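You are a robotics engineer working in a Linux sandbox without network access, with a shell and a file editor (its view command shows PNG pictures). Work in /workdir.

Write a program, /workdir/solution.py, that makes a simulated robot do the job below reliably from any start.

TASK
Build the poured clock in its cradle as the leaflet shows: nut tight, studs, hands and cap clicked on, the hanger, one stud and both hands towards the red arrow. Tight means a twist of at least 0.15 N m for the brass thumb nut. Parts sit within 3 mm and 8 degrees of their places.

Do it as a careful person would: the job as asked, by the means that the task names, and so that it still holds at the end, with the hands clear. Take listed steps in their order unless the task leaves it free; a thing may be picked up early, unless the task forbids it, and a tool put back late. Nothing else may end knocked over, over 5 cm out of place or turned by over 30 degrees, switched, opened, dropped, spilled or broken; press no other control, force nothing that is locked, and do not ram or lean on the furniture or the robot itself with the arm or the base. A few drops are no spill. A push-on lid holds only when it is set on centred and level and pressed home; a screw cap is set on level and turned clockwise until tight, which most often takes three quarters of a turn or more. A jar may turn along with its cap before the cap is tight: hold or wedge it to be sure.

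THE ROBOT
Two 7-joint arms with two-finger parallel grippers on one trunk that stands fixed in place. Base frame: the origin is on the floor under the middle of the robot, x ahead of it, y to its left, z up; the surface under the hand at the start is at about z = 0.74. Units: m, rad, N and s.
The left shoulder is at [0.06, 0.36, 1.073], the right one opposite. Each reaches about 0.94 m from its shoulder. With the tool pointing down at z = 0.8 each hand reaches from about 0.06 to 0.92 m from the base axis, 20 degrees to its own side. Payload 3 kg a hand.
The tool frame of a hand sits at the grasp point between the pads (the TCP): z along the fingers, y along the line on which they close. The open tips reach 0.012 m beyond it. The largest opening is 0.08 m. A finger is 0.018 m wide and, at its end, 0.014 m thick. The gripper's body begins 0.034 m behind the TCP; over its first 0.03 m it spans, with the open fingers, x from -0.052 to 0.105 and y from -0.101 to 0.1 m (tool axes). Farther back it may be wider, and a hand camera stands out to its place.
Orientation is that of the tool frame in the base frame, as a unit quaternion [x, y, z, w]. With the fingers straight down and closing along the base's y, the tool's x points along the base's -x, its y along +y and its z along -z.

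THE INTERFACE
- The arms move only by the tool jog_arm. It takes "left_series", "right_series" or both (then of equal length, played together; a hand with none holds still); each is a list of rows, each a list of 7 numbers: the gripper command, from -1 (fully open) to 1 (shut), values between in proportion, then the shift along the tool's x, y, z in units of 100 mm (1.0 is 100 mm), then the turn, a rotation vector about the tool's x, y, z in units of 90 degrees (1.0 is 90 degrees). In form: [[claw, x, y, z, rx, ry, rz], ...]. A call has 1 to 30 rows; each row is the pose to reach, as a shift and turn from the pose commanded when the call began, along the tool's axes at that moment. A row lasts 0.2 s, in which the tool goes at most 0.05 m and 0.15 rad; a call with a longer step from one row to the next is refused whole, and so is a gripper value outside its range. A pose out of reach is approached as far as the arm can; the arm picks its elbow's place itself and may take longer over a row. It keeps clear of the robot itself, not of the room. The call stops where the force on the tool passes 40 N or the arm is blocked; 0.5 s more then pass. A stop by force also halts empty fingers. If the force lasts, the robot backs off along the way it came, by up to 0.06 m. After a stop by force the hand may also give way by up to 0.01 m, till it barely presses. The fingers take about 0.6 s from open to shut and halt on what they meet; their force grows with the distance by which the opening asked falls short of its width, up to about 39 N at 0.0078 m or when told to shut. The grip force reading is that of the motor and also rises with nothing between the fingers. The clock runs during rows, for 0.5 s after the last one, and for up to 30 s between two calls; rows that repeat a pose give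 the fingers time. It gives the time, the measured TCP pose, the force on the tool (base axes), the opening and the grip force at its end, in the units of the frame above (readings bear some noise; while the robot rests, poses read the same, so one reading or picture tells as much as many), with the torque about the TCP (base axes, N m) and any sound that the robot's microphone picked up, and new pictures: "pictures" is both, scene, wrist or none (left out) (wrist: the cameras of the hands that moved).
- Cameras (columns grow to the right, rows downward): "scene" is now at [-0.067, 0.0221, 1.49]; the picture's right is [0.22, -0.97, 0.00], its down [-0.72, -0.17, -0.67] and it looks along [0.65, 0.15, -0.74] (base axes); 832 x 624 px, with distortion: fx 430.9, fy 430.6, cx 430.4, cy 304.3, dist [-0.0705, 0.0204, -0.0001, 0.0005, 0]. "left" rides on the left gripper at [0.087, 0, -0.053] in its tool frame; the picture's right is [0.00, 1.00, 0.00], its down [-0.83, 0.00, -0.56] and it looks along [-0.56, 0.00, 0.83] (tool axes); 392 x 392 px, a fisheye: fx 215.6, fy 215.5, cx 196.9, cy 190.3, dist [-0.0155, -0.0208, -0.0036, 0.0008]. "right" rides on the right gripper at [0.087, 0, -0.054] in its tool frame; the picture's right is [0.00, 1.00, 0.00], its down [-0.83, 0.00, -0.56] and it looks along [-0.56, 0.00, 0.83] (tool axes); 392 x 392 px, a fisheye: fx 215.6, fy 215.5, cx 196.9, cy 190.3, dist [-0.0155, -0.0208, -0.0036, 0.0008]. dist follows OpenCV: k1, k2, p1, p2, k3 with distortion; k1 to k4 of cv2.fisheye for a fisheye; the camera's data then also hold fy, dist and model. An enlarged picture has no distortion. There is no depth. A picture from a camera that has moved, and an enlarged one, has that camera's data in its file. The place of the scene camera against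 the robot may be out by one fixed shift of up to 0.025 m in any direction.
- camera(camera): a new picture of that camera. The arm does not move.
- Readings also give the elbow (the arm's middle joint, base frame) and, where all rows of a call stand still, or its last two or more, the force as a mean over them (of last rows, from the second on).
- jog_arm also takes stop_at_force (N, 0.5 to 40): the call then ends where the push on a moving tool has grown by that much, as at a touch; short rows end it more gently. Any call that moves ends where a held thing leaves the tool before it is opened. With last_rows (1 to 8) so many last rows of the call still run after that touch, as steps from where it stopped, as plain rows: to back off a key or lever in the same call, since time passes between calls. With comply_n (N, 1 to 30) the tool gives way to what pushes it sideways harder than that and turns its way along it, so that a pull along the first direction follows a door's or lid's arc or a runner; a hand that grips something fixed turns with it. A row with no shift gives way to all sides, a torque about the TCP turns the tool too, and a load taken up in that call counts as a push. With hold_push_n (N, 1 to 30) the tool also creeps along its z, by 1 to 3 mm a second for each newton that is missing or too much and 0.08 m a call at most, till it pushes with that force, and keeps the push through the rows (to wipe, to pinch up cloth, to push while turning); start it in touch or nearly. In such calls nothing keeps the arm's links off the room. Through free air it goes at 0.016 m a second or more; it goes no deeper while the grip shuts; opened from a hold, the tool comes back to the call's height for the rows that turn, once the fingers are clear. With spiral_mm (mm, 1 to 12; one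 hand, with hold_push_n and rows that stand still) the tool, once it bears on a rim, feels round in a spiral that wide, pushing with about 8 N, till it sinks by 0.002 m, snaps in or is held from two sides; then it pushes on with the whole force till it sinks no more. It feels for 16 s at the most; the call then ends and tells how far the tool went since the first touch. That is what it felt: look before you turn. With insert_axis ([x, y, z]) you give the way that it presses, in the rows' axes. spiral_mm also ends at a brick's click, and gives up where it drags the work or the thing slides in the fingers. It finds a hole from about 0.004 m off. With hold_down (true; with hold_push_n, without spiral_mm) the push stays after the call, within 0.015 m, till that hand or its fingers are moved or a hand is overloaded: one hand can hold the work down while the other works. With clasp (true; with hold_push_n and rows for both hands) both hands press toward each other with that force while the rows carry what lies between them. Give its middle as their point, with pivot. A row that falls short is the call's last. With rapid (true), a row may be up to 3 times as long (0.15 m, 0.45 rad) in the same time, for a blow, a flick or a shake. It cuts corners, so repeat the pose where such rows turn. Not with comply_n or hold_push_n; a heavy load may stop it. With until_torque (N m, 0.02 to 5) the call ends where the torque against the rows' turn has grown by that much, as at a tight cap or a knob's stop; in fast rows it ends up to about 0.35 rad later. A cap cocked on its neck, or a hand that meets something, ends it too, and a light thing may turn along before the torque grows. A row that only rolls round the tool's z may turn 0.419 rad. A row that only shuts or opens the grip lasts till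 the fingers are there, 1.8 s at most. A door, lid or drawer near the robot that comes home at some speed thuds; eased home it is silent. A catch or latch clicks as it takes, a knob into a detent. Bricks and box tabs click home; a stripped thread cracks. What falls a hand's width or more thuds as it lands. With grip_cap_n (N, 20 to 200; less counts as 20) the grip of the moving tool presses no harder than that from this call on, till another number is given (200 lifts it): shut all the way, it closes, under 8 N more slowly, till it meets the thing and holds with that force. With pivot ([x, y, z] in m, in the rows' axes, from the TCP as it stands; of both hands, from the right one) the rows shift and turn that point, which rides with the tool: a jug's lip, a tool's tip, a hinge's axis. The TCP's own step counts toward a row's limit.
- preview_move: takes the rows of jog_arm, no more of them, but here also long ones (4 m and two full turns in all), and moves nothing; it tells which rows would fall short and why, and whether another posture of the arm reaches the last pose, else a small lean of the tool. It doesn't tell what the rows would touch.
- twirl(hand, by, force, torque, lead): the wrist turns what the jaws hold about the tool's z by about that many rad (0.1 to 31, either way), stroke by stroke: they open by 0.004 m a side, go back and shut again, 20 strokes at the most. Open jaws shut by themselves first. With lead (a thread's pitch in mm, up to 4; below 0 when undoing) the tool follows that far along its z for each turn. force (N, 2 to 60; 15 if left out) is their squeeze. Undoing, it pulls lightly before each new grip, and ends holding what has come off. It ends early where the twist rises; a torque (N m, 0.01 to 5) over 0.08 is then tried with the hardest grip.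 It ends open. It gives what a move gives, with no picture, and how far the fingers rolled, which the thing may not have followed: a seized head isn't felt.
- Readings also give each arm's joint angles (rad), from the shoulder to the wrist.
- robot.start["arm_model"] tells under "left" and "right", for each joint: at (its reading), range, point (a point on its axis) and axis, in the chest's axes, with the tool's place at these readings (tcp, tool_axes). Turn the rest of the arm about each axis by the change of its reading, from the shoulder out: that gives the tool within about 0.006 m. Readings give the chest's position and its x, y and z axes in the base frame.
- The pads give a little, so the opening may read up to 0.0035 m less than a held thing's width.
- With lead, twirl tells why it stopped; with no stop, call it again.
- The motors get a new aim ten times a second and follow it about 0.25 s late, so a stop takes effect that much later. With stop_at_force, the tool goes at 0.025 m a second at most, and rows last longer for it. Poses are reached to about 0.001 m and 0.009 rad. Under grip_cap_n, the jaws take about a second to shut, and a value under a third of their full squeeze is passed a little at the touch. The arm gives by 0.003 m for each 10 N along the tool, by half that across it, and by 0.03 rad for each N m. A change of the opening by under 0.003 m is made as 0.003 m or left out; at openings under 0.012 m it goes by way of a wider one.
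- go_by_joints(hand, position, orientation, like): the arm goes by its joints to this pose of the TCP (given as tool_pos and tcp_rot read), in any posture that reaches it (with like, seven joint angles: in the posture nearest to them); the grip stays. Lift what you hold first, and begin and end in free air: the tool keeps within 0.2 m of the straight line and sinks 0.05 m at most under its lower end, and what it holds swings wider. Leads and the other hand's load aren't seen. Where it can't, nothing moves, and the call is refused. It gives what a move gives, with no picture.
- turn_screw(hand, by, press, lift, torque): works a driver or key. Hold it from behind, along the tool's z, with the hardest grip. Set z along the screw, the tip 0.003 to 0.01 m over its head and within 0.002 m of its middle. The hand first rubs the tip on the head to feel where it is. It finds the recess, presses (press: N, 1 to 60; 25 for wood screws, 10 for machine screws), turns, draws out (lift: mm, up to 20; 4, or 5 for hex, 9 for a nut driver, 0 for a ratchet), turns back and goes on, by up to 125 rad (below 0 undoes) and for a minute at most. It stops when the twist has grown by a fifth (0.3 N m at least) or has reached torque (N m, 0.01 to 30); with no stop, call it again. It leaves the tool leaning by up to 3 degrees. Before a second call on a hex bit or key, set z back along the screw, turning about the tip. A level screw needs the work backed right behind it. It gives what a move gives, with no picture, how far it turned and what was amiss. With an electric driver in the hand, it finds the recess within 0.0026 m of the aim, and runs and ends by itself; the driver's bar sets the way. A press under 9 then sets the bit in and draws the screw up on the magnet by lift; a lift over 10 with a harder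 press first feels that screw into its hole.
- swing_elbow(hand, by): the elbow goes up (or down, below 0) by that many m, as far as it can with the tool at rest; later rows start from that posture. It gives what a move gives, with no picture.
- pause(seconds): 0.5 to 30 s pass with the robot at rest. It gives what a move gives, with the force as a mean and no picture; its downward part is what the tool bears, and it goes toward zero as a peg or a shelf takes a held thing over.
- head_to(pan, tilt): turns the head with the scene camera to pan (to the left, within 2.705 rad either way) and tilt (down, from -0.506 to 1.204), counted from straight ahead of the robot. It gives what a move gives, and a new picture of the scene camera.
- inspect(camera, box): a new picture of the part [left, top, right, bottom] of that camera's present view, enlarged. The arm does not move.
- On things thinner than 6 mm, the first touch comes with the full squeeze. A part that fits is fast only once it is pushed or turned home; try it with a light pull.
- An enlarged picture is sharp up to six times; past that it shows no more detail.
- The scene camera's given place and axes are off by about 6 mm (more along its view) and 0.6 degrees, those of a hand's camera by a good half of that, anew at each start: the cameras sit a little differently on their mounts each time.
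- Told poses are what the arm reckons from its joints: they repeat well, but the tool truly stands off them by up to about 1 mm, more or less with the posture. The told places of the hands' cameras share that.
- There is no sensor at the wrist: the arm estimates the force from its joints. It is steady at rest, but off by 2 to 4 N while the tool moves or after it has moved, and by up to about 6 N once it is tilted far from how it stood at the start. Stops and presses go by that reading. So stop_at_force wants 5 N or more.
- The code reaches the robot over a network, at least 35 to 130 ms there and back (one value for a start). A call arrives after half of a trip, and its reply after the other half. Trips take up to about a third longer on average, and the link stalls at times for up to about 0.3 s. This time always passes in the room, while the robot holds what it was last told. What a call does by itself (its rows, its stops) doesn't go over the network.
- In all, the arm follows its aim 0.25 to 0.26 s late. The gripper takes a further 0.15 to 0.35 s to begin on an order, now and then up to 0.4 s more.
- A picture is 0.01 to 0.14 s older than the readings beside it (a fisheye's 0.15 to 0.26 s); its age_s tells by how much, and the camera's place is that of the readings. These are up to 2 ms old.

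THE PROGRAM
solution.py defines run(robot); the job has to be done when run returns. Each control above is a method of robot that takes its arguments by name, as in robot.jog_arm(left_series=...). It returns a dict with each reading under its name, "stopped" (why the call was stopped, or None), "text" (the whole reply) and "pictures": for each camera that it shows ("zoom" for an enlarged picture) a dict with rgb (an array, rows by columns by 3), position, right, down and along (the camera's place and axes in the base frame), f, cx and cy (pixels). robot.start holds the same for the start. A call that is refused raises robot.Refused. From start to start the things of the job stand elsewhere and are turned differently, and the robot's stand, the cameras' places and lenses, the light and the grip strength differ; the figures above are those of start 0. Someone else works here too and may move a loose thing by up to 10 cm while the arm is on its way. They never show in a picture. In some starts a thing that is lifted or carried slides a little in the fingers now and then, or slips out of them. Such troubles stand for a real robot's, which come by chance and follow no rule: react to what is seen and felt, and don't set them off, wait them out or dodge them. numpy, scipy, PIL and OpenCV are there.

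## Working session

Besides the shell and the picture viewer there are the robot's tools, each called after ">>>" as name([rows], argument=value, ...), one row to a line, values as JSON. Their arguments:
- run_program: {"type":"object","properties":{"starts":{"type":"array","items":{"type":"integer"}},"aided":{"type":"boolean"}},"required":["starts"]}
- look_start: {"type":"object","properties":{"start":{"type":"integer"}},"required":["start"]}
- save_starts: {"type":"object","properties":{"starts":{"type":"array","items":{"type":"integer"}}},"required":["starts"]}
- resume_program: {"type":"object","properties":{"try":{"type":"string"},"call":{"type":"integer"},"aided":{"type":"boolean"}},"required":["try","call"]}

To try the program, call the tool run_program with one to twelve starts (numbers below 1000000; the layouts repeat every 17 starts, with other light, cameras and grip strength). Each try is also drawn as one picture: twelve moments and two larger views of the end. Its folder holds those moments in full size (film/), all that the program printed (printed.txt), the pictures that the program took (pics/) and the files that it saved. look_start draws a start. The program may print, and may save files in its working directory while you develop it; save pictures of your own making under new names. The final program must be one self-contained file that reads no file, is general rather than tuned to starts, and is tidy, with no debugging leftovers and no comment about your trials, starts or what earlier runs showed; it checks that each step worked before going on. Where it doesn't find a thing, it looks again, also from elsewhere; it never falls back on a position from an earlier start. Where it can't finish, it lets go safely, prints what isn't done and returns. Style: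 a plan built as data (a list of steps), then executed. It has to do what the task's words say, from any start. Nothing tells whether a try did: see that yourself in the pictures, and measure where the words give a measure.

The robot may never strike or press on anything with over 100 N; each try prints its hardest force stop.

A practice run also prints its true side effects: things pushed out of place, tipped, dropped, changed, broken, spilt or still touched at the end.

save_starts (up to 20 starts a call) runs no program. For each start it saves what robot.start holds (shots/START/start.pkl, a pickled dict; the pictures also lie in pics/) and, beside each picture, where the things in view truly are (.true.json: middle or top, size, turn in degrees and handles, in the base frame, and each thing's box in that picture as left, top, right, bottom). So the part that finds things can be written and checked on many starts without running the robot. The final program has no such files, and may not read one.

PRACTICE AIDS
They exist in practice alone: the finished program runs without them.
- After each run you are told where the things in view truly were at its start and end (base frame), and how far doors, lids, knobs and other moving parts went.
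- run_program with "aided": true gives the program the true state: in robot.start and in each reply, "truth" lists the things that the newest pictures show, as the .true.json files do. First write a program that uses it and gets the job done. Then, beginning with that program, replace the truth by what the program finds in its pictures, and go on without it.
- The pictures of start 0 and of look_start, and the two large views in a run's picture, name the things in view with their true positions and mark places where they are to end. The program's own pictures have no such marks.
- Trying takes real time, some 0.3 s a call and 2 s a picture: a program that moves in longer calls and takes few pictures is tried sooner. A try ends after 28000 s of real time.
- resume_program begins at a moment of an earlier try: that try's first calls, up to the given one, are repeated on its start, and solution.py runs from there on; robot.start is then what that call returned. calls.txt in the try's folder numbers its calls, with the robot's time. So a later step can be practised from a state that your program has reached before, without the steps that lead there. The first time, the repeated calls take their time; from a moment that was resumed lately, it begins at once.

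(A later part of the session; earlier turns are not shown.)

```bash
cd /workdir; cat src/c_parts.py src/e_survey.py src/f_plan.py
```

```text
# ---------------------------------------------------------------- the parts

# A part's frame has its origin in the middle of the underside (for a stud: of its head), z along the shaft
# and x towards the hanger, the arrow or the tip. The cradle's origin is on the table, under the nest.

def pointer(cue, length):
    blade = np.vstack([block([x], [-half, half], [0.8, 3]) for x, half in ((4, 4.7), (length - 8, 3.5), (length, 0))])
    return [(cue, blade), (cue, drum(8.2, 0, 4))]


def facing_sides():
    """The edges of both finger pads, fully open, as their own camera sees them (tool frame)."""
    edges = MM * np.array([[(9.3, 41.5, 9.35), (9.3, 46.5, 9.35)], [(9.7, 48.75, 8.3), (9.7, 48.9, -4.2)],
                           [(8.5, 48, -5.7), (-6.5, 47.85, -5.7)], [(-7.6, 46, -5.63), (-7.6, 42, -5.63)]])
    return [("dark", (edge * [1, side, 1])[::side]) for edge in edges for side in (1, -1)]


def placed(shape, pose):
    return [(cue, pose(solid)) for cue, solid in shape]


def points_of(shape):
    return np.vstack([solid for _, solid in shape])


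PADS = facing_sides()
CASE = np.vstack([block([-27.7, 27.7], [-26.5, 26.5], [1, 14.6]), block([-26.5, 26.5], [-27.7, 27.7], [1, 14.6]),
                  block([-26.5, 26.5], [-26.5, 26.5], [0, 15.7])])
HANGER = block([28, 46], [-8, 8], [0, 2])
SHAFT = [("brass", drum(4.6, 16, 30)), (None, drum(2.5, 31, 38)), ("brass", drum(1.5, 38, 47))]
BASE = [("brass", block([-101.2, 131.2], [-101.2, 101.2], [0, 18])),
        ("red", np.vstack([block([99.5], [-12.5, 12.5], [18]), block([128], [0], [18])]))]
POSTS = [("dark", drum(6.7, 21, 45.6, at=corner)) for corner in product((-50, 50), repeat=2)]
NEST = [block([-33, 33], [-33, 33], [30])] + [block([17 * x, 33 * x], [17 * y, 33 * y], [37])
                                              for x, y in product((-1, 1), repeat=2)]
STUD = [("shiny brass", np.vstack([drum(2.45, 0, -4), drum(1.5, -5.4)])),
        ("shiny brass", np.vstack([drum(6.42, 0, 8), drum(5.7, 8.7)]))]
NUT = [("shiny brass", drum(11.2, 0, 9.1)), ("dark", drum(4.3, 9.1))]
CAP = [("red", np.vstack([drum(6.46, 0.1, 8.1), drum(5.8, 8.75)]))]
HOLE_CIRCLE = 71.3

# The ways in which a thing may rest: a turn, and by how many degrees about x, y and z it may differ from that.
UPRIGHT = [(np.eye(3), (0.5, 0.5, 0.1))]
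LYING, ON_PIN_AND_RIM = ([(turn(z=yaw) @ turn(y=tilt * DEG), (0.5, 0.5, 10)) for yaw in np.arange(0, 360, 30) * DEG]
                         for tilt in (90, 48))
LEANING = [(turn(*level(way) * 26 * DEG), (6, 6, 0.1)) for way in np.arange(0, 360, 60) * DEG]
SQUARE = [(turn(z=yaw), 6) for yaw in np.arange(0, 90, 15) * DEG]
POINTING = [(np.eye(3), (2, 2, 5)), (turn(y=20 * DEG), 5)]


class Part:
    """A kind of thing. The fingers take it by a body of this width and height, keeping off its lowest part.

    It stands a foot above the ground, and can be taken alike from so many sides (0: it is round).
    """

    def __init__(self, shape, rests, width, height, foot=0.0, sides=0, keep_off=-np.inf, middle=None):
        self.shape, self.rests, self.sides = shape, rests, sides
        self.rolls = any(rot[2, 2] < 0.1 for rot, _ in rests)
        self.width, self.height, self.foot, self.keep_off = MM * np.array([width, height, foot, keep_off])
        self.middle = MM * np.array(middle or (0, 0, height / 2))


PARTS = {
    "cradle": Part(BASE + POSTS, [(np.eye(3), (0.1, 0.1, 3))], 200, 18, sides=1, middle=(109, 0, 18)),
    "movement": Part([("dark", CASE)] + SHAFT, SQUARE, 56, 16, sides=4, keep_off=3.5),
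    "face": Part([("blue", drum(85, 0, 6, count=90))], [(np.eye(3), (1.5, 1.5, 0.1))], 170, 6),
    "nut": Part(NUT, UPRIGHT + LEANING, 22.5, 9, keep_off=2),
    "stud": Part(STUD, UPRIGHT + LYING + ON_PIN_AND_RIM, 13, 8.7, foot=5.4),
    "yellow hand": Part(pointer("yellow", 44), POINTING, 16, 4, foot=8, sides=2, keep_off=-1),
    "white hand": Part(pointer("white", 62.3), POINTING, 16, 4, foot=8, sides=2, keep_off=-1),
    "cap": Part(CAP, UPRIGHT + LYING, 13, 8.75),
}


def identify(kind, views, rough, doubt):
    """The pose of a thing whose middle is within about this doubt (mm) of where the rough pose has it."""
    part = PARTS[kind]
    middle = Pose(rough(part.middle), rough.rot) if kind != "cradle" else rough @ Pose(part.middle)
    guesses = [guess(middle @ Pose(rot=rot) @ Pose(-part.middle), (doubt, doubt, 4), turns) for rot, turns in part.rests]
    found = likeliest(views, part.shape, guesses)
    if kind == "movement":
        quarters = [found.pose @ flat((0, 0, 0), yaw) for yaw in np.arange(4) * 90 * DEG]
        return found._replace(pose=max(quarters, key=lambda pose: hanger_clarity(views, pose)))
    if part.rolls and found.pose.tilt < 20 * DEG and top_roughness(views, found.pose) > 0.05:
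        flipped = found.pose @ Pose(2 * part.middle, turn(x=np.pi))
        return likeliest(views, part.shape, [guess(flipped, 1.5, 0.5)])
    return found


def hanger_clarity(views, pose):
    """How clearly edges show where the hanger of a movement in this pose would have them."""
    clarity = []
    for view in views:
        outline = view.outline([("dark", HANGER), (None, CASE * [1.08, 1.08, 1])], pose, 3)
        pixels = view.project(outline.points)[:, None] + np.arange(-3, 4)[:, None] * outline.normals[:, None]
        clarity.extend(np.minimum(np.ptp(np.nan_to_num(view.contrast(outline, pixels, 1)), axis=1), 0.1))
    return np.sum(clarity) / (len(clarity) + 20)


def top_roughness(views, pose):
    """How uneven the top of a stud or cap looks. It is plain unless the pin or the hole is up."""
    points = np.vstack([drum(radius, 9, count=24) for radius in (1, 2, 3, 4)])
    plane = np.c_[points[:, :2], np.ones(len(points))]
    shades = [np.nan_to_num(np.log(view.sample(pose(points)[None])[0].sum(1))) for view in views]
    return min((shade - plane @ np.linalg.lstsq(plane, shade, rcond=None)[0]).std() for shade in shades)


def hole_bearing(views, face):
    """The bearing of one of the four stud holes of the face."""
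    rings = np.array([face(drum(HOLE_CIRCLE + offset, 6, count=720)) for offset in (-0.8, 0, 0.8)])
    dark = np.concatenate([CUES["hole"](*view.sample(rings).transpose(2, 0, 1)).mean(0).reshape(4, -1) for view in views])
    profile = np.nanmean(dark, axis=0)
    return face.yaw + np.argmax(sum(np.roll(profile, step) for step in range(-3, 4))) * 0.5 * DEG


# ---------------------------------------------------------------- the bench from afar

BOARD = TABLE + 9 * MM
BENCH = np.dstack([*np.mgrid[270:1050, -660:700] * MM, np.full((780, 1360), BOARD)])  # a map with cells of 1 mm


def cells(points):
    """The rows and columns of the map for these points."""
    index = np.clip(np.rint((points[..., :2] - BENCH[0, 0, :2]) / MM), 0, np.array(BENCH.shape[:2]) - 1).astype(int)
    return index[..., 0], index[..., 1]


def opened(mask, size):
    return cv2.morphologyEx(mask.astype(np.uint8), cv2.MORPH_OPEN, np.ones((size, size), np.uint8)) > 0


def closed(mask, size):
    return ~opened(~mask, size)


def hulls(mask, least):
    """The convex hulls of those patches of a mask that cover at least this many cells."""
    contours, _ = cv2.findContours(mask.astype(np.uint8), cv2.RETR_EXTERNAL, cv2.CHAIN_APPROX_SIMPLE)
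    filled = np.zeros(mask.shape, np.uint8)
    for contour in contours:
        if cv2.contourArea(contour) >= least:
            cv2.fillConvexPoly(filled, cv2.convexHull(contour), 1)
    return filled > 0


def spots(mask, radius):
    """The middles of the patches of a mask that are about this large or larger, the fullest first."""
    smooth = cv2.blur(cv2.blur(mask.astype(np.float32), (radius * 3 // 2 | 1,) * 2), (radius * 3 // 2 | 1,) * 2)
    tops = (smooth > 0.55) & (smooth >= cv2.dilate(smooth, np.ones((3 * radius | 1,) * 2, np.uint8)) - 0.02)
    middles = np.rint(cv2.connectedComponentsWithStats(tops.astype(np.uint8))[3][1:]).astype(int)
    return [BENCH[row, column] for column, row in sorted(middles, key=lambda middle: -smooth[middle[1], middle[0]])]


def share(mask, points):
    return mask[cells(points)].mean()


class Terrain:
    """The height of whatever stands on each cell of the bench."""

    def __init__(self, heights, solids=()):
        self.heights, self.grown = heights.astype(np.float32), {}
        for solid in solids:
            outline = cv2.convexHull(np.int32(cells(solid)[::-1]).T)
            patch = cv2.fillConvexPoly(np.zeros_like(self.heights), outline, float(solid[:, 2].max()))
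            self.heights = np.maximum(self.heights, patch)

    def clearance(self, points, margin):
        """How far the points stay above everything that is within the margin (mm) of them."""
        if margin not in self.grown:
            self.grown[margin] = cv2.dilate(self.heights, np.ones((2 * margin + 1,) * 2, np.uint8))
        return (points[..., 2] - self.grown[margin][cells(points)]).min(-1)


class Survey:
    """Where things lie, roughly, from views that one camera took from one place."""

    def __init__(self, views):
        self.eye = views[0].camera.at
        rgb = np.fmax.reduce([view.sample(BENCH) for view in views])
        warmth = rgb[..., 0] / rgb[..., 2]
        tint = np.nanpercentile(warmth[::4, ::4], 25)
        grey = abs(warmth / tint - 1) < 0.05
        glaring = rgb.min(2) > 232
        rgb /= np.median(rgb[grey][::16], axis=0)  # the table's own colour becomes 1
        white = glaring | (rgb.min(2) > 1.15) & (abs(warmth / tint - 1.17) < 0.12)
        leaflet = np.maximum.accumulate(hulls(closed(white, 7) & (BENCH[..., 0] > 0.7), 6000), axis=0)
        self.bench = hulls(opened(grey, 15), 20000) & ~leaflet
        r, g, b = cv2.split(np.where(self.bench[..., None], rgb, 1))
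        red, gold = g < 0.45 * r, closed((b < 0.5 * g) & (r > 0.85 * g), 5)
        yellow = gold & (g > 0.85) & (b < 0.36 * g)
        brown = opened((b < 0.55 * r) & ~gold & ~red, 7)
        base, black = hulls(brown, 12000), hulls(opened(np.maximum(r, b) < 0.42, 15), 1500)
        self.blue = hulls(closed(b > 1.2 * r, 5), 12000)
        self.boards = hulls(opened((b < 0.78 * r) & ~gold & ~red & ~base, 15), 6000)
        wood = self.boards | hulls(closed(brown | self.blue, 9), 12000)
        gold = closed(gold | (b < 0.65 * g) & (r > 0.85 * g) & ~wood, 5) & (self.blue | ~black)
        self.ground = TABLE + np.maximum(9 * MM * self.standing(self.boards, -9 * MM), 1.6 * MM * leaflet.cumsum(0))
        self.ground[self.standing(brown & self.boards, 10 * MM)] = BOARD + 10 * MM
        self.things = {kind: [] for kind in PARTS}
        for spot in spots(self.blue, 75):
            self.add("face", spot, TABLE + 42 * MM)
        for spot in spots(black & ~self.blue, 28):
            self.add("movement", spot)
        for spot in spots(red, 6):
            if not any(self.add_cradle(board, spot) for board in spots(base, 90)):
                self.add("cap", spot)
        for spot in spots(gold, 7):
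            if share(yellow, drum(4, 0) + spot) < 0.5:
                large = share(gold, block(range(-12, 13), range(-12, 13), [0]) + spot) > 0.55
                self.add("nut" if large else "stud", spot)
        self.add_pointers("white hand", white)
        self.add_pointers("yellow hand", yellow)

    def lifted(self, spot, height):
        """Where a thing is that shows at this spot of the map, if it is at this height."""
        return self.eye + (spot - self.eye) * (self.eye[2] - height) / (self.eye[2] - BOARD)

    def standing(self, mask, rise):
        """The footprint of slabs that show as this mask and reach this far up or down from the map."""
        return mask & mask[cells(self.eye + (BENCH - self.eye) / (1 - rise / (self.eye[2] - BOARD)))]

    def add(self, kind, spot, height=None, yaw=0.0):
        part = PARTS[kind]
        if height is None:
            above = part.foot + part.middle[2]
            on_board = self.boards[cells(self.lifted(spot, BOARD + above))]
            height = above + (TABLE + 52 * MM if self.blue[cells(spot)] else BOARD if on_board else TABLE)
        self.things[kind].append(flat(self.lifted(spot, height), yaw) @ Pose(-part.middle))

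    def add_cradle(self, board, red):
        """Tells whether a red spot is the arrow on the cradle's board, and notes the cradle if so."""
        offset = (self.lifted(red, TABLE + 18 * MM) - self.lifted(board, TABLE + 9 * MM))[:2]
        is_arrow = abs(norm(offset) - 94 * MM) < 14 * MM
        if is_arrow:
            self.add("cradle", red, TABLE + 18 * MM, bearing(offset))
        return is_arrow

    def add_pointers(self, kind, mask):
        """A hand is a round hub with one blade and nothing else of its colour round it."""
        blade, yaws = block(range(12, 36), [-1.5, 0, 1.5], [0]), np.arange(0, 360, 2) * DEG
        for spot in spots(closed(mask, 5) & self.bench, 8):
            fills = np.array([share(mask, flat(spot, yaw)(blade)) for yaw in yaws])
            if fills.max() > 0.6 and fills.mean() < 0.2:
                self.add(kind, spot, yaw=bearing(sum(fill ** 4 * level(yaw) for fill, yaw in zip(fills, yaws))))


class Head:
    """The head camera. Things that a hand has measured teach it where it really is."""

    DOUBT = np.r_[[16 * MM] * 3, [0.6 * DEG] * 3]
    HALVES = [block([270, 1000], sides, [TABLE / MM]) for sides in ((-20, 690), (-640, 70))]

    def __init__(self, rig):
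        self.rig, self.lessons = rig, {}
        self.optics = rig.call("head_to", pan=0.0, tilt=0.8)["pictures"]["scene"]
        self.told = self.camera = View(self.optics).camera

    def look(self, points):
        view = self.rig.zoom("scene", self.optics, self.camera.inverse(points))
        view.camera = self.camera
        return view

    def refresh(self):
        self.views = [self.look(half) for half in self.HALVES]
        self.survey = Survey(self.views)

    def learn(self, kind, seen, true):
        middle, spread = PARTS[kind].middle, 4 * MM if kind == "movement" else 1.5 * MM
        ray = self.camera.inverse(seen(middle))
        self.lessons[kind] = ray / norm(ray) / spread, true(middle)

        def misses(change):
            camera = nudged(self.told, change * self.DOUBT)
            return np.concatenate([change, *(np.cross(ray, camera.inverse(at)) for ray, at in self.lessons.values())])

        self.camera = nudged(self.told, least_squares(misses, np.zeros(6), loss="soft_l1", f_scale=2).x * self.DOUBT)
        for view in self.views:
            view.camera = self.camera
        self.survey = Survey(self.views)


# ---------------------------------------------------------------- choosing arm and grasp

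GAP = 10 * MM  # by how much the fingers open wider than a part
Route = namedtuple("Route", "cost arm hold pick place")  # hold: the part in the tool's frame; then two tool poses


def spun(pose, count=24):
    return [pose @ flat((0, 0, 0), yaw) for yaw in np.arange(count) * 2 * np.pi / count]


def alike(part, pose):
    """The poses in which a part is the same as in this one."""
    return [pose] if part.sides else spun(pose)


def holds(part, rot):
    """The places between the pads for a part that is turned like this, each with its cost."""
    line = np.linspace(-0.5, 0.5, 29)[:, None] * part.height * rot[:, 2]
    for middle in block(range(-8, 9, 2), [0], np.arange(4, 14, 0.7)):
        x, _, z = (middle + line).T
        inside = np.min([9 * MM - abs(x), z + 6 * MM, TIP - z], axis=0)
        hold = Pose(middle - rot @ part.middle, rot)
        lowest = hold.inverse(block([-9, 9], [0], [TIP / MM]))[:, 2].min()
        if np.mean(inside > 0) * part.height > 2.5 * MM and lowest >= part.keep_off:
            yield 4 * (1 - np.clip(inside / (2 * MM), 0, 1).mean()) ** 2 + (middle[0] / (11 * MM)) ** 2, hold


def posture_cost(arm, tool):
    """Low for a tool that points down, within easy reach, with its camera towards the robot."""
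    tilt, roll = np.arccos(np.clip(-tool.rot[2, 2], -1, 1)), abs(tool.rot[2, 1])
    if tilt > 73 * DEG or roll > 0.6:
        return np.inf
    twist = wrap(bearing(tool.rot[:, 1]) - 90 * DEG - bearing(tool.at - arm.shoulder))
    return arm.strain(tool) + (tilt / (32 * DEG)) ** 2 + (roll / 0.35) ** 2 + (twist / np.pi) ** 2


def crowding_costs(terrain, tools, fingers):
    """For each tool pose: 0 with plenty of room round the fingers, infinite if the hand would touch something."""
    tips, body = (np.array([tool(points) for tool in tools]) for points in (fingers, BODY))
    room = {margin: terrain.clearance(tips, margin) / MM for margin in (0, 2, 5, 9)}
    costs = 4 * (room[2] < 0.5) + (room[5] < 0.5) + 0.3 * (room[9] < 0.5) + 0.3 * np.clip(2 - room[2], 0, 1.5)
    return np.where((room[0] < 0.5) | (terrain.clearance(body, 10) < 0), np.inf, costs)


def first_reached(arm, costs, tools):
    """The cheapest of these tool poses that the arm really reaches, with its cost."""
    for index in np.argsort(costs):
        if np.isfinite(costs[index]) and arm.reaches(tools[index]):
            return costs[index], tools[index]
    return np.inf, None


def best_pose(arms, terrain, tools, fingers):
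    """The arm and the one of these tool poses that suit best. The pose is None if no arm gets to any."""
    crowding = crowding_costs(terrain, tools, fingers)
    choices = [(*first_reached(arm, crowding + [posture_cost(arm, tool) for tool in tools], tools), arm) for arm in arms]
    _, tool, arm = min(choices, key=lambda choice: choice[0])
    return arm, tool


def plan_route(arms, terrain, part, starts, goals, leans):
    """The best way to take a part from one of the starts to one of the goals in one go, or None."""
    fingers, options = finger_points(part.width, part.width + GAP), []
    for arm, lean, side in product(arms, leans, spun(Pose(), part.sides or 1)):
        rot = attitude(0, lean).T @ side.rot
        grasp = Pose(TIP * UP, rot).inverse
        ends = [[(cost, pose) for pose in poses if np.isfinite(cost := posture_cost(arm, pose @ grasp))]
                for poses in (starts, goals)]
        if all(ends):
            least = sum(min(cost for cost, _ in end) for end in ends)
            options += [(least + cost, cost, arm, hold, ends) for cost, hold in holds(part, rot)]
    best = Route(np.inf, None, None, None, None)
    for least, hold_cost, arm, hold, ends in sorted(options, key=lambda option: option[0]):
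        if least >= best.cost:
            break
        tools = [[pose @ hold.inverse for _, pose in end] for end in ends]
        costs = [crowding_costs(terrain, poses, fingers) + [cost for cost, _ in end] for poses, end in zip(tools, ends)]
        if hold_cost + costs[0].min() + costs[1].min() < best.cost:
            (pick_cost, pick), (place_cost, place) = (first_reached(arm, *end) for end in zip(costs, tools))
            route = Route(hold_cost + pick_cost + place_cost, arm, hold, pick, place)
            best = min(best, route, key=lambda route: route.cost)
    return best if best.arm else None
```

```bash
cd /workdir; cat src/d_arm.py
```

```text
# ---------------------------------------------------------------- the arms

TIP = 12.3 * MM  # how far the fingers reach beyond the TCP
WIDEST = 0.08
FULL_STRETCH = 0.715  # from the shoulder to the wrist
BODY = np.vstack([block(range(-32, 33, 16), range(-102, 103, 17), [-39]), block([-32, 32], [-102, 102], [-65, -90]),
                  block([-54], range(-45, 46, 15), [-46, -90]), block([50, 67, 84, 101], range(-36, 37, 18), [-50]),
                  block([101], [-36, 0, 36], [-90]), drum(75, -140, -200, -260, count=10)])  # points on a hand


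def finger_points(width, opening):
    """Points all over the fingers on their way between two openings (tool frame)."""
    return np.vstack([block(np.linspace(-9, 9, 5), side * np.linspace(width / 2 / MM, opening / 2 / MM + thick, 6), [z])
                      for side in (-1, 1) for z, thick in ((TIP / MM, 14), (3, 15), (-6, 17), (-20, 25))])


def finger_solids(opening):
    """What the fingers hide from their camera (tool frame)."""
    return [block([-x, x], side * (opening / 2 / MM + np.array(ys)), zs) for side in (-1, 1)
            for x, ys, zs in ((10.5, [0.5, 13], [-7, 10.5]), (13, [3, 28], [-45, -4]))]


class Chain:
    """The joints of one arm, to tell which poses it reaches."""

    def __init__(self, model, chest):
        self.rest = np.array(model["at"])
        self.low, self.high = np.array(model["range"]).T
        self.axes = np.array(model["axis"]) @ chest.rot.T
        self.points = chest(model["point"])
        self.tool = chest @ Pose(model["tcp"], np.array(model["tool_axes"]).T)

    def forward(self, joints):
        moved, points, axes = Pose(), [], []
        for point, axis, angle in zip(self.points, self.axes, joints - self.rest):
            points.append(moved(point))
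            axes.append(moved.rot @ axis)
            rot = turn(*axis * angle)
            moved = moved @ Pose(point - rot @ point, rot)
        tool = moved @ self.tool
        return tool, np.hstack([np.cross(axes, tool.at - points), axes]).T

    def solve(self, pose, joints, rounds):
        """Joint angles for a pose, starting from the given ones, and by how much they miss it."""
        for _ in range(rounds):
            tool, jacobian = self.forward(joints)
            error = np.r_[pose.at - tool.at, rotvec(pose.rot @ tool.rot.T)]
            inverse = jacobian.T @ np.linalg.inv(jacobian @ jacobian.T + 1e-4 * np.eye(6))
            ease = np.maximum(0, self.low + 0.3 - joints) - np.maximum(0, joints - self.high + 0.3)
            step = inverse @ error + 0.3 * (ease - inverse @ jacobian @ ease)
            joints = np.clip(joints + step * min(1, 0.4 / (abs(step).max() + 1e-9)), self.low, self.high)
        return joints, norm(error[:3]) + 0.1 * norm(error[3:])


class Arm:
    """One arm with its gripper. It keeps track of the commanded pose, from which rows are counted."""

    def __init__(self, rig, side):
        self.rig, self.side = rig, side
        start = rig.robot.start
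        self.chain = Chain(start["arm_model"][side], Pose(start["chest position"], np.array(start["chest axes"]).T))
        self.shoulder = self.chain.points[0]
        rest = self.chain.tool
        self.middle_twist = (bearing(-rest.rot[:, 0]) - bearing(rest.at - self.shoulder) + self.chain.axes[6, 2]
                             * ((self.chain.low[6] + self.chain.high[6]) / 2 - self.chain.rest[6]))
        outward = np.sign(self.shoulder[1])
        self.parking = Pose([0.34, outward * 0.5, TABLE + 0.27], attitude(outward * 15 * DEG))
        self.home = self.posture(self.parking)[0]
        self.optics = start["pictures"][side]
        self.lens = self.pose.inverse @ View(self.optics).camera
        self.opening, self.load, self.hold = self.reading("grip_width"), None, None
        self.take_measured()

    def reading(self, name):
        return self.rig.readings[f"{self.side}_{name}"]

    @property
    def pose(self):
        return Pose(self.reading("tool_pos"), Rotation.from_quat(self.reading("tcp_rot")).as_matrix())

    @property
    def force(self):
        return np.array(self.reading("ft_force"))

    @property
    def is_parked(self):
        return norm(self.aim.at - self.parking.at) < 0.02

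    def grips(self, kind):
        """Tells whether the fingers stand as they do with such a part between them."""
        part = PARTS[kind]
        return abs(self.reading("grip_width") + MM - (part.height if kind == "face" else part.width)) < 2.5 * MM

    def take_measured(self):
        self.aim, self.doubt, self.samples = self.pose, np.inf, 0

    def polar(self, pose):
        """A pose as distance, azimuth, height, twist and swing about this shoulder."""
        offset = pose.at - self.shoulder
        rot = turn(z=-bearing(offset)) @ pose.rot @ DOWN
        swing = np.cross(UP, rot[:, 2])
        swing *= np.arctan2(norm(swing), rot[2, 2]) / max(norm(swing), 1e-9)
        twist = self.middle_twist + wrap(bearing(turn(*-swing) @ rot[:, 0]) - self.middle_twist)
        return np.array([norm(offset[:2]), bearing(offset), offset[2], twist, *swing[:2]])

    def arc(self, start, end, count, pull_in=0.0):
        """Poses from one to the other that stay within the range of the wrist."""
        first, last = self.polar(start), self.polar(end)
        poses = []
        for share in np.linspace(0, 1, count + 1)[1:]:
            distance, azimuth, height, twist, *swing = first + (last - first) * share
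            place = self.shoulder + (distance - pull_in * np.sin(np.pi * share)) * level(azimuth) + height * UP
            poses.append(Pose(place, turn(z=azimuth) @ turn(*swing) @ attitude(twist)))
        return poses

    def stretch(self, pose):
        x, y, z = pose.inverse(self.shoulder)
        return np.hypot(np.hypot(x, y) - 0.088, z + 0.207)

    def strain(self, pose):
        """How awkward a pose is for this arm: near 0 when easy, infinite when out of reach."""
        stretch, twist = self.stretch(pose), abs(self.polar(pose)[3] - self.middle_twist)
        if stretch > FULL_STRETCH or twist > 158 * DEG:
            return np.inf
        return (max(0, stretch - 0.68) / 0.025) ** 2 + (max(0, twist - 110 * DEG) / (45 * DEG)) ** 2

    def posture(self, pose):
        """The joint angles with which the arm gets to a pose from its first one, and by how much they miss it."""
        joints = self.chain.rest
        for between in self.arc(self.chain.tool, pose, 5):
            joints, _ = self.chain.solve(between, joints, 3)
        return self.chain.solve(pose, joints, 12)

    def reaches(self, pose):
        if np.isinf(self.strain(pose)):
            return False
        joints, miss = self.posture(pose)
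        return miss < 2 * MM and min((joints - self.chain.low).min(), (self.chain.high - joints).min()) > 0.12

    def follow(self, poses, openings=None, touching=False, **options):
        """Goes through the poses, a row for each, and returns the last reply."""
        rows = list(zip(poses, openings or [self.opening] * len(poses)))
        travelled = norm(poses[-1].at - self.aim.at)
        while rows:
            count = 15 if len(rows) > 15 and norm(np.ptp([self.polar(pose)[3] for pose, _ in rows[:30]])) > 2.5 else 30
            batch, rows = rows[:count], rows[count:]
            series = []
            for pose, opening in batch:
                step = self.aim.inverse @ pose
                series.append([float(np.clip(1 - 2 * opening / WIDEST, -1, 1)), *(10 * step.at).tolist(),
                               *(rotvec(step.rot) / (90 * DEG)).tolist()])
            reply = self.rig.call("jog_arm", **{f"{self.side}_series": series}, **options)
            self.aim, self.opening = batch[-1]
            if reply["stopped"]:
                self.take_measured()
                if self.load and "left the tool" in reply["stopped"]:
                    kind, self.load = self.load, None
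                    raise Trouble(f"the {kind} has slipped out of the fingers")
                if not touching:
                    raise Trouble(f"the {self.side} arm was stopped: {reply['stopped']}")
                return reply
        if not touching:
            self.settle(travelled)
        return reply

    def settle(self, travelled):
        """In free air the measured pose scatters about the commanded one, so it corrects the account."""
        measured = self.pose
        miss, twist = measured.at - self.aim.at, rotvec(measured.rot @ self.aim.rot.T)
        if np.isfinite(self.doubt) and (norm(miss) > 6 * MM or norm(twist) > 2 * DEG):
            self.take_measured()
            raise Trouble(f"the {self.side} arm fell short")
        self.samples = min(self.samples + 1, 6)
        self.doubt = min(self.doubt, 1.0) + (0.003 * travelled) ** 2
        gain = self.doubt / (self.doubt + (0.45 * MM) ** 2)
        self.doubt *= 1 - gain
        self.aim = Pose(self.aim.at + gain * miss, turn(*twist / self.samples) @ self.aim.rot)

    def line(self, start, end, step):
        swing = rotvec(end.rot @ start.rot.T)
        count = int(max(norm(end.at - start.at) / step, norm(swing) / min(0.12, 5 * step))) + 1
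        return [Pose(start.at + (end.at - start.at) * share, turn(*swing * share) @ start.rot)
                for share in np.linspace(0, 1, count + 1)[1:]]

    def move(self, pose, opening=None, step=0.03, rest=1, **options):
        """Goes straight to a pose and stays there for some rows."""
        self.opening = self.opening if opening is None else opening
        return self.follow(self.line(self.aim, pose, step) + [pose] * rest, **options)

    def grip(self, opening, **options):
        self.move(self.aim, opening, rest=0, **options)

    def clear(self, pose, terrain):
        """Tells whether the hand and its load stay well above everything in this pose."""
        return terrain.clearance(pose(np.vstack([BODY, finger_points(0, WIDEST), *self.carried()])), 20) > 12 * MM

    def drawn_in(self, pose):
        """The pose, or one nearer to the shoulder if it is too far."""
        while self.stretch(pose) > FULL_STRETCH:
            pose += -2 * MM * level(bearing(pose.at - self.shoulder))
        return pose

    def travel(self, pose, terrain, opening=None):
        """Goes up, over and down to a pose, as low as the things on the way allow."""
        for pull_in, height in product((0, 0.08), TABLE + np.array([0.07, 0.1, 0.13, 0.17, 0.22, 0.28])):
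            start, end = (self.drawn_in(stop + max(0, height - stop.at[2]) * UP) for stop in (self.aim, pose))
            distance, azimuth, rise, twist, *swing = abs(self.polar(end) - self.polar(start))
            count = max((np.hypot(distance + np.pi * pull_in, rise) + 0.9 * azimuth) / 0.04,
                        (azimuth + twist + norm(swing)) / 0.13)
            way = self.arc(start, end, int(count) + 1, pull_in)
            if all(self.clear(between, terrain) for between in [start] + way):
                break
        if opening is not None and abs(opening - self.opening) > MM:
            self.move(start, rest=0)
            self.opening = opening
        self.follow(self.line(self.aim, start, 0.03) + way + self.line(end, pose, 0.03) + [pose] * 3)

    def park(self, terrain, opening=None):
        """Goes out of the way. The elbow stays where steep leans have taken it, so it is set back there."""
        self.travel(self.parking, terrain, opening)
        if abs(self.reading("joint angles") - self.home).max() > 0.4:
            with suppress(Trouble):
                self.rig.call("go_by_joints", hand=self.side, position=self.parking.at.tolist(), like=self.home.tolist(),
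                              orientation=Rotation.from_matrix(self.parking.rot).as_quat().tolist())
            self.take_measured()

    def lower(self, pose, slow=8 * MM, force=5):
        """Goes down to a pose, feeling its way at the end, and returns how far above it the tool stopped."""
        if self.aim.at[2] > pose.at[2] + slow + MM:
            self.move(pose + slow * UP, step=0.01, rest=0)
        self.move(pose, step=1.5 * MM, touching=True, stop_at_force=force)
        return self.pose.at[2] - pose.at[2]

    def rise(self, height):
        above = Pose([*self.aim.at[:2], self.pose.at[2] + height], self.aim.rot)
        self.move(self.drawn_in(above) if height > 0.03 else above, step=8 * MM, rest=0)

    def look(self, points, margin):
        """An enlarged view of these points and the margin (mm) round them, with the fingers ruled out."""
        view = self.rig.zoom(self.side, self.optics, (self.pose @ self.lens).inverse(padded(points, margin)))
        view.camera = self.pose @ self.lens
        view.blank([self.pose(solid) for solid in finger_solids(self.reading("grip_width"))])
        return view

    def carried(self):
        return [self.hold(solid) for _, solid in PARTS[self.load].shape] if self.load else []

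    def calibrate(self):
        """Finds how the camera really sits on the open gripper, from the finger pads in its picture."""
        view = self.rig.zoom(self.side, self.optics, self.lens.inverse(padded(points_of(PADS), 10)))
        view.camera = self.lens
        pads = observe(view, PADS, guess(Pose(), 4, (0.35, 0.01, 0.35)), blur=0.01)
        if pads.support > 0.6:
            self.lens = pads.pose.inverse @ self.lens


class Rig:
    """The robot with its newest readings."""

    def __init__(self, robot):
        self.robot, self.readings, self.snapped = robot, robot.start, False
        self.arms = [Arm(self, "left"), Arm(self, "right")]

    def call(self, control, **arguments):
        try:
            reply = getattr(self.robot, control)(**arguments)
        except self.robot.Refused as refusal:
            raise Trouble(f"{control} was refused: {refusal}") from refusal
        if "left_tool_pos" in reply:
            self.readings = reply
        self.snapped |= "snap" in str(reply.get("heard"))
        return reply

    def zoom(self, camera, optics, points):
        """An enlarged view that takes in these points, given in the camera's own frame."""
        matrix = np.array([[optics["f"], 0, optics["cx"]], [0, optics["fy"], optics["cy"]], [0, 0, 1]])
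        project = cv2.fisheye.projectPoints if optics["model"] == "fisheye" else cv2.projectPoints
        ahead = np.maximum(points, [-np.inf, -np.inf, 0.02])[None]
        pixels = project(ahead, np.zeros(3), np.zeros(3), matrix, np.array(optics["dist"]))[0].reshape(-1, 2)
        size = np.array(optics["rgb"].shape[1::-1])
        half = size * np.clip((np.ptp(pixels, axis=0) / size).max(), 1 / 6, 0.9) / 2
        middle = np.clip((pixels.min(0) + pixels.max(0)) / 2, half, size - half)
        box = np.rint([*middle - half, *middle + half]).astype(int).tolist()
        return View(self.call("inspect", camera=camera, box=box)["pictures"]["zoom"])
```

```bash
cd /workdir; sed -n 1,400p src/g_job.py
```

```text
# ---------------------------------------------------------------- the job

POST_TOP, FACE_TOP, PIN_TIP = 46 * MM, 52 * MM, 77 * MM
ALL_LEANS = np.arange(-180, 180, 5) * DEG
RIM_HEADINGS = (np.array(sorted(range(-50, 51, 5), key=abs)) - 70) * DEG  # of the left fingers at the face's rim
LAYINGS = [(18, 25, 25), (21, 27, 13)]  # the face's slope, its height (mm), and how far askew of the posts it may be
CREEP = 0.6 * DEG  # the face turns about this far while the nut is tightened
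ATTEMPTS = 7

Step = namedtuple("Step", "text action seats")


class Seat:
    """A part's place in the clock, from sizes in mm above the table.

    Until it is fastened the part rests proud of it. It comes down by the lead from where it first meets the shaft
    or the hole, and stays higher by the miss if it is not in line. The camera aims by the landmark.
    """

    def __init__(self, kind, height, proud, lead, miss, landmark, radius=0.0, hour=0):
        self.kind, self.part = kind, PARTS[kind]
        self.pose = flat((0, 0, 0), -hour * 30 * DEG) @ Pose([radius * MM, 0, height * MM])
        self.proud, self.lead, self.miss = MM * np.array([proud, lead, miss])
        self.landmark = placed(landmark, Pose(-height * MM * UP))


def near_misses(twists=(0,)):
    """Small shifts and turns with which to feel for a hole, the likeliest first."""
    grid = sorted(product(range(-4, 5), range(-2, 3), twists), key=lambda miss: norm(np.multiply(miss, (1, 1.4, 1.3))))
    return [flat((1.1 * MM * x, 1.1 * MM * y, 0), 0.7 * DEG * twist) for x, y, twist in grid[:31 * len(twists)]]


def rim_grasp(arm, contact, heading, slope, opening):
    """A tool whose fingers point along the heading and down the slope, the lower pad's rear edge at the contact."""
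    side = np.sign(arm.shoulder[1])
    rot = turn(z=heading + side * 90 * DEG) @ turn(x=side * (slope - 90 * DEG)) @ DOWN
    return Pose(contact + rot @ [0, -side * opening / 2, 6 * MM], rot)


def lever_path(arm, underside, heading):
    """Tool poses and openings that slide under the rim of the face, lever it up, and then lift it pinched."""
    ahead, pivot = level(heading), underside + 55 * MM * level(heading)

    def at(lift, slope, opening):
        return rim_grasp(arm, pivot + 0.13 * (np.sin(lift) * UP - np.cos(lift) * ahead), heading, slope, opening)

    under = [(at(0, 39 * DEG, WIDEST) + (-3 * MM * UP - back * ahead), WIDEST) for back in np.linspace(0.04, 0, 11)]
    lever = [(at(8 * DEG * share, (39 + 2 * share) * DEG, opening), opening)
             for share, opening in np.linspace((0, WIDEST), (1, 0.021), 13)]
    pinched = [(at(lift, slope, (6 * MM + 18 * MM * np.sin(slope - lift)) / np.cos(slope - lift)), 0.0)
               for lift, slope in np.linspace((8, 41), (23, 23), 13)[1:] * DEG]
    return under, lever, pinched


def pinch(arm):
    """How the face sits in a tool that has levered it up."""
    return Pose([0, 0, 69 * MM], turn(x=np.sign(arm.shoulder[1]) * 90 * DEG)) @ Pose(-PARTS["face"].middle)


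def laying_path(arm, start, underside):
    """Tool poses and openings that let the face down from the pinch onto its support, and draw back."""
    heading, first_slope = bearing(start.rot[:, 2]), np.arcsin(-start.rot[2, 2])
    first = start([0, np.sign(arm.shoulder[1]) * 3 * MM, -6 * MM])
    last = np.r_[first[:2], underside - 4 * MM] - 4 * MM * level(heading)
    path = []
    for share in np.linspace(0, 1, 21)[1:]:
        opening, slope = min(WIDEST, 0.008 + 0.094 * share), first_slope + 20 * DEG * max(0, share - 0.4) / 0.6
        tool = rim_grasp(arm, first + (last - first) * share, heading, slope, opening)
        path.append((tool + max(0, start(BODY)[:, 2].min() - tool(BODY)[:, 2].min()) * UP, opening))
    return path + [(path[-1][0] + -back * level(heading), WIDEST) for back in np.linspace(0, 0.04, 9)[1:]]


class Job:
    """What is known of the bench and the clock, and the skills that the steps are made of."""

    def __init__(self, robot):
        self.rig = Rig(robot)
        self.arms = self.rig.arms
        self.head = self.clock = self.stand = None
        self.terrain = Terrain(np.full(BENCH.shape[:2], TABLE + PIN_TIP))
        self.skew, self.attempt = 0.0, 0  # the skew is the turn of the face against the arrow
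        self.fitted, self.begun = [], None  # the seats that are done, and the one whose part is on its way in
        self.tried, self.setbacks = [], 0  # where parts were sought in vain, and how often the held one has failed
        self.jammed = False  # whether the part that is on its way in has to come out again

    # ------------------------------------------------------------ knowing where things are

    def get_ready(self):
        for arm in self.arms:
            arm.park(self.terrain, WIDEST)
            arm.calibrate()
        self.head = Head(self.rig)
        self.survey_bench()

    def park(self, keep=None):
        for arm in self.arms:
            if arm is not keep and not arm.is_parked:
                arm.park(self.terrain)

    def has(self, kind):
        return any(seat.kind == kind for seat in self.fitted)

    def target(self, seat):
        return self.clock @ flat((0, 0, 0), self.skew if seat.kind == "stud" else 0) @ seat.pose

    def survey_bench(self):
        """Looks over the bench with the arms out of the way, and measures the cradle anew if it has moved."""
        for _ in range(4):
            self.park()
            self.head.refresh()
            self.map_bench()
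            kind = "face" if self.has("face") else "cradle"
            seen = self.head.survey.things[kind][:1]
            if self.clock and seen and self.is_where_it_was(kind, seen[0]):
                return
            self.measure_clock(kind, seen)
        raise Trouble("the cradle does not stay in one place")

    def is_where_it_was(self, kind, seen):
        middle, known = PARTS[kind].middle, self.clock + (POST_TOP * UP if kind == "face" else 0)
        turned = kind == "cradle" and abs(wrap(seen.yaw - known.yaw)) > 5 * DEG
        return off_ray(self.head.camera.at, seen(middle), known(middle)) < 5 * MM and not turned

    def measure_clock(self, kind, seen):
        rough = (seen or self.search_bench(kind))[0]
        if kind == "cradle":
            self.clock = None
            found = self.measure(kind, rough, 20)
        else:
            shape, rough = BASE + placed(PARTS["face"].shape, Pose(POST_TOP * UP)), flat([*rough.at[:2], TABLE])
            views = self.examine(rough(drum(150, 18)), 20)
            found = likeliest(views, shape, [guess(pose, (10, 10, 2), (0.1, 0.1, 5)) for pose in spun(rough)])
            if found.support < 0.6:
                raise Trouble("the cradle is not to be made out")
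        self.clock = flat(found.pose.at, found.pose.yaw)
        if seen:
            self.head.learn(kind, seen[0], self.clock + (POST_TOP * UP if kind == "face" else 0))

    def loose(self, survey, kind):
        """The things of a kind that a survey shows apart from the clock, the nearest first."""
        if self.has(kind) and kind != "stud":
            return []
        taken = [self.clock(PARTS["cradle"].middle)] if self.clock and kind == "cap" else []
        if kind in ("stud", "nut"):
            taken = [self.target(seat)([0, 0, 30 * MM if seat.kind == "movement" else 4 * MM]) for seat in self.fitted]
        things = [pose for pose in survey.things[kind]
                  if all(off_ray(survey.eye, pose(PARTS[kind].middle), point) > 16 * MM for point in taken)]
        return sorted(things, key=lambda pose: norm(pose.at[:2]))

    def map_bench(self, without=None):
        """Makes the terrain from the survey and the clock, leaving out the thing that is about to be taken."""
        survey, solids = self.head.survey, []
        for kind, part in PARTS.items():
            things = self.loose(survey, kind)
            if kind == "cradle" and self.clock:
                things, solids = [self.clock], [self.clock(solid) for solid in NEST]
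            if without and without[0] == kind:
                things = [pose for pose in things if off_ray(survey.eye, pose.at, without[1].at) > part.width / 2 + 8 * MM]
            things += [self.target(seat) for seat in self.fitted if seat.kind == kind]
            solids += [pose(solid) for pose in things for _, solid in part.shape]
        if self.stand:
            solids.append(self.stand(drum(52, 0)))
        self.terrain = Terrain(survey.ground, solids)

    def stations(self, arm, point, height):
        """Two poses from which the hand's camera has a point in view, from other sides at each attempt."""
        azimuth = bearing(point - arm.shoulder)
        heading = azimuth + (0, 50, -50)[self.attempt % 3] * DEG
        poses = []
        for offset in np.array([(0.06, -0.03, height + 0.03), (0, 0.03, height)]):
            for back, rise in sorted(product(np.arange(0, 0.3, 0.01), (0, 0.02, 0.04, 0.07)), key=sum):
                place = flat(point, heading)(offset) + rise * UP + back * (0.15 * UP - level(azimuth))
                lean = np.clip(4 * (back - offset[0]), 0, 20 * DEG)
                pose = Pose(place, turn(*level(azimuth - 90 * DEG) * lean) @ attitude(heading))
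                if arm.stretch(pose) < FULL_STRETCH - 0.01 and arm.clear(pose, self.terrain):
                    break
            poses.append(pose)
        return poses

    def nearest_arm(self, point):
        return min((arm for arm in self.arms if not arm.load), key=lambda arm: norm(point - arm.shoulder))

    def examine(self, points, margin, arm=None):
        """Two views of these points by a hand's camera."""
        middle = (points.min(0) + points.max(0)) / 2
        arm = arm or self.nearest_arm(middle)
        self.park(keep=arm)
        views = []
        for pose in self.stations(arm, middle, 0.04 + 0.35 * np.ptp(points, axis=0).max()):
            arm.travel(pose, self.terrain, WIDEST)
            views.append(arm.look(points, margin))
        return views

    def measure(self, kind, rough, doubt, arm=None):
        views = self.examine(rough(points_of(PARTS[kind].shape)), 2.2 * doubt + 4, arm)
        found = identify(kind, views, rough, doubt)
        if found.support < 0.6:
            raise Trouble(f"the {kind} is not where it was seen")
        return found

    def search_bench(self, kind):
        """Looks for a kind of thing with the hands' cameras, from places all over the bench."""
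        for distance, side in product((0.55, 0.72), (-0.2, 0.2, -0.45, 0.45)):
            spot = np.array([distance, side, TABLE])
            arm = self.nearest_arm(spot)
            self.park(keep=arm)
            arm.travel(arm.drawn_in(Pose(spot + 0.2 * UP, attitude(bearing(spot - arm.shoulder)))), self.terrain, WIDEST)
            things = self.loose(Survey([arm.look(spot[None], 250)]), kind)
            if things:
                return things
        raise Trouble(f"no {kind} is to be found")

    def failures_at(self, pose):
        return sum(norm(pose.at - spot) < 15 * MM for spot in self.tried)

    def find(self, kind):
        """Measures a loose thing of this kind and takes it off the terrain."""
        self.survey_bench()
        seen = self.loose(self.head.survey, kind)
        rough = min(seen or self.search_bench(kind), key=self.failures_at)
        doubt = 10 if self.failures_at(rough) else 7
        self.tried.append(rough.at)
        found = self.measure(kind, rough, doubt)
        if seen:
            self.head.learn(kind, rough, found.pose)
        self.map_bench(without=(kind, found.pose))
        return found

    # ------------------------------------------------------------ taking and placing

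    def free_spot(self):
        """A bare place on the table that both arms reach."""
        candidates = sorted(block(range(400, 520, 10), range(-200, 201, 20), [TABLE / MM]),
                            key=lambda spot: norm(spot[:2] - [0.46, 0]))
        for margin, spot in product((100, 60, 35), candidates):
            if self.terrain.clearance(spot[None], margin) > -MM:
                return spot
        raise Trouble("there is no free place on the table")

    def stopovers(self, part):
        """The poses in which a part may be put down on the way: upright ones, and ones on its side."""
        spot = self.free_spot()
        upright = spun(Pose(spot - points_of(part.shape)[:, 2].min() * UP))
        lying = [pose @ Pose(rot=turn(y=90 * DEG) @ turn(z=half)) @ Pose(-part.middle)
                 for pose in spun(Pose(spot + part.width / 2 * UP)) for half in (0, np.pi)]
        return upright, lying if part.rolls else []

    def detours(self, part, start, goals):
        """Sets of poses on the table that take a part nearer to the goals, the most useful first."""
        upright, lying = self.stopovers(part)
        middle = Pose(upright[0](part.middle))
        if start.tilt < 60 * DEG:
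            yield upright
        onward = plan_route(self.arms, self.terrain, part, lying, goals, ALL_LEANS)
        if onward:
            pose = onward.pick @ onward.hold
            yield [pose @ Pose(part.middle, turn(y=tip * DEG) @ turn(z=half)) @ Pose(-part.middle) + 2 * MM * UP
                   for tip in (0, 15, -15) for half in (0, np.pi)]
        yield [pose @ Pose(rot=start.rot) @ Pose(-part.middle) for pose in spun(middle)]

    def rests(self, seat):
        return alike(seat.part, self.target(seat) + seat.proud * UP)

    def take(self, seats, found):
        """Takes a part so that it can go into one of the seats, by way of the table if need be. Returns the arm."""
        kind, part = seats[0].kind, seats[0].part
        for _ in range(4):
            found = found or self.find(kind)
            start = self.grounded(part, found.pose)

            def first_route(choices, leans=ALL_LEANS):
                routes = (plan_route(self.arms, self.terrain, part, alike(part, start), goals, leans) for goals in choices)
                return next(filter(None, routes), None)

            direct = first_route(map(self.rests, seats), [0.0] if kind == "nut" else ALL_LEANS)
            route = direct or first_route(self.detours(part, start, sum(map(self.rests, seats), [])))
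            if not route:
                raise Trouble(f"there is no way to take the {kind}")
            self.pick(kind, found, start, route)
            if direct:
                return route.arm
            self.put_down(route.arm, route.place @ route.hold)
            found = None
        raise Trouble(f"the {kind} does not come within reach of its place")

    def grounded(self, part, pose):
        """The pose with its height set right against the terrain, if it is only a little off."""
        gap = self.terrain.clearance(pose(points_of(part.shape)), 0)
        return pose + (-gap if abs(gap) < 2 * MM else 0) * UP

    def sight(self, arm, hover, shape, estimate, opening=None):
        """Locates a thing under a tool pose, first with the hand turned aside, and ends in that pose.

        A camera tells best what is to its left and right, so the thing's height is left open in each view.
        For a view that fails, there is one from another side.
        """
        pivot, way = Pose(estimate.pose.at), (-1) ** self.attempt * DEG
        turned = [pivot @ flat(12 * MM * UP, yaw * way) @ pivot.inverse @ hover for yaw in (80, -80, 55, -55, 30, -30)]
        crowding = crowding_costs(self.terrain, turned, finger_points(0, opening or arm.reading("grip_width")))
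        aside = (pose for pose, cost in zip(turned, crowding) if cost + arm.strain(pose) < 3 and arm.reaches(pose))
        from_above = hover.rot[2, 0] > np.sin(40 * DEG)
        stations = [*islice(aside, 0 if from_above else 1), hover]
        wanted = len(stations)
        for pose in chain(stations, islice(aside, 2)):
            arm.travel(pose, self.terrain, opening)
            seen = self.spot(arm, shape, widened(estimate, (0.1, 0.1, 0.8)))
            estimate, wanted = seen or estimate, wanted - bool(seen)
            if not wanted:
                if pose is not hover:
                    arm.travel(hover, self.terrain, opening)
                return estimate.pose
        return None

    def spot(self, arm, shape, estimate):
        """Improves an estimate, and that of the held part, from where the hand is. None if the view does not tell."""
        held = placed(PARTS[arm.load].shape, arm.pose @ arm.hold) if arm.load else []
        view = arm.look(points_of(held + placed(shape, estimate.pose)), 8)
        if arm.load:
            self.check_load(arm)
            if view.is_dazzled(PARTS[arm.load].shape, arm.pose @ arm.hold) or not self.see_load(arm, view):
                return None
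            view.blank([arm.pose(solid) for solid in arm.carried()])
        seen = observe(view, shape, estimate)
        return seen if seen.support > 0.45 and not view.is_dazzled(shape, estimate.pose) else None

    def pick(self, kind, found, start, route):
        arm, part = route.arm, PARTS[kind]
        self.park(keep=arm)
        seen = self.sight(arm, route.pick + 0.025 * UP, part.shape, widened(found, 1.5), min(WIDEST, part.width + 2 * GAP))
        if not seen:
            raise Trouble(f"the {kind} has moved")
        tool = route.pick + (seen.at - start.at)
        arm.grip(part.width + GAP)
        if arm.lower(tool) > 2 * MM:
            raise Trouble(f"something is in the way at the {kind}")
        arm.grip(0)
        if not arm.grips(kind):
            raise Trouble(f"the fingers do not close on the {kind}")
        place = arm.pose.inverse(tool(route.hold.at))
        arm.load, arm.hold = kind, Pose(place * [1, 0, 1], route.hold.rot)
        self.tried, self.setbacks, self.jammed = [], 0, False
        arm.rise(0.03)
        self.check_load(arm)

    def check_load(self, arm):
        if not arm.grips(arm.load):
            raise Trouble(f"the {arm.load} is not properly between the fingers")

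    def see_load(self, arm, view):
        """Sees how the held part sits between the fingers, and tells whether that could be made out."""
        part = PARTS[arm.load]
        view.camera, camera = arm.lens, view.camera
        sight_line = arm.hold.inverse(arm.lens.at) - part.middle
        end_on = abs(sight_line[2]) > 0.9 * norm(sight_line)  # then the outline does not tell the tilt
        turns = np.array([0.3, 0.1 if end_on else 2.5, 2 if part.sides == 2 else 0.3])
        seen = observe(view, part.shape, guess(arm.hold, (0.1, 0.3, 1), turns))
        if seen.support < 0.6:
            slid = observe(view, part.shape, guess(arm.hold, (2, 0.3, 3), turns * [1, 3, 3]))
            seen = slid if slid.support > max(0.55, seen.support + 0.15) else seen
        view.camera, arm.hold = camera, seen.pose if seen.support > 0.35 else arm.hold
        return seen.support > 0.35

    def let_go(self, arm):
        arm.move(arm.aim, min(WIDEST, arm.reading("grip_width") + GAP), rest=3, touching=True)
        arm.load = None
        arm.rise(0.03)

    def put_down(self, arm, goal):
        arm.travel(goal @ arm.hold.inverse + 0.015 * UP, self.terrain)
        self.check_load(arm)
        if not self.see_load(arm, arm.look(arm.pose(np.vstack(arm.carried())), 8)):
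            raise Trouble(f"the {arm.load} has shifted in the fingers")
        arm.lower(goal @ arm.hold.inverse)
        self.let_go(arm)

    def insert(self, arm, seats):
        """Puts the held part into the first of the seats that it gets to. Returns its final pose there.

        A doubtful depth is taken for good only after the part has gone no deeper all round.
        """
        fingers = finger_points(seats[0].part.width, seats[0].part.width + GAP)
        for seat in seats:
            tools = [rest @ arm.hold.inverse + 2 * MM * UP for rest in self.rests(seat)]
            _, tool = best_pose([arm], self.terrain, tools, fingers)
            if tool:
                break
        else:
            raise Trouble(f"the {arm.load} cannot be put in as it is held")
        frame, goal = self.target(seat), tool @ arm.hold + -2 * MM * UP
        hover = tool + ((seat.lead + 4 * MM) * UP - 22 * MM * tool.rot[:, 2] * [1, 1, 0])
        mark = self.sight(arm, hover, seat.landmark, guess(frame, (2.5, 2.5, 0.5), (0.1, 0.1, 1.5)))
        if not mark:
            raise Trouble(f"the {seat.kind} and its place are not seen where they were")
        mark = flat([*mark.at[:2], frame.at[2]], mark.yaw if seat.kind == "movement" else frame.yaw)
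        tool = mark @ frame.inverse @ goal @ arm.hold.inverse
        self.begun = seat
        misses = near_misses((0, 1, -1) if seat.kind == "movement" else (0,))
        for miss, too_high in [*product(misses[:9], [seat.miss / 6]), *product(misses, [seat.miss / 2])]:
```

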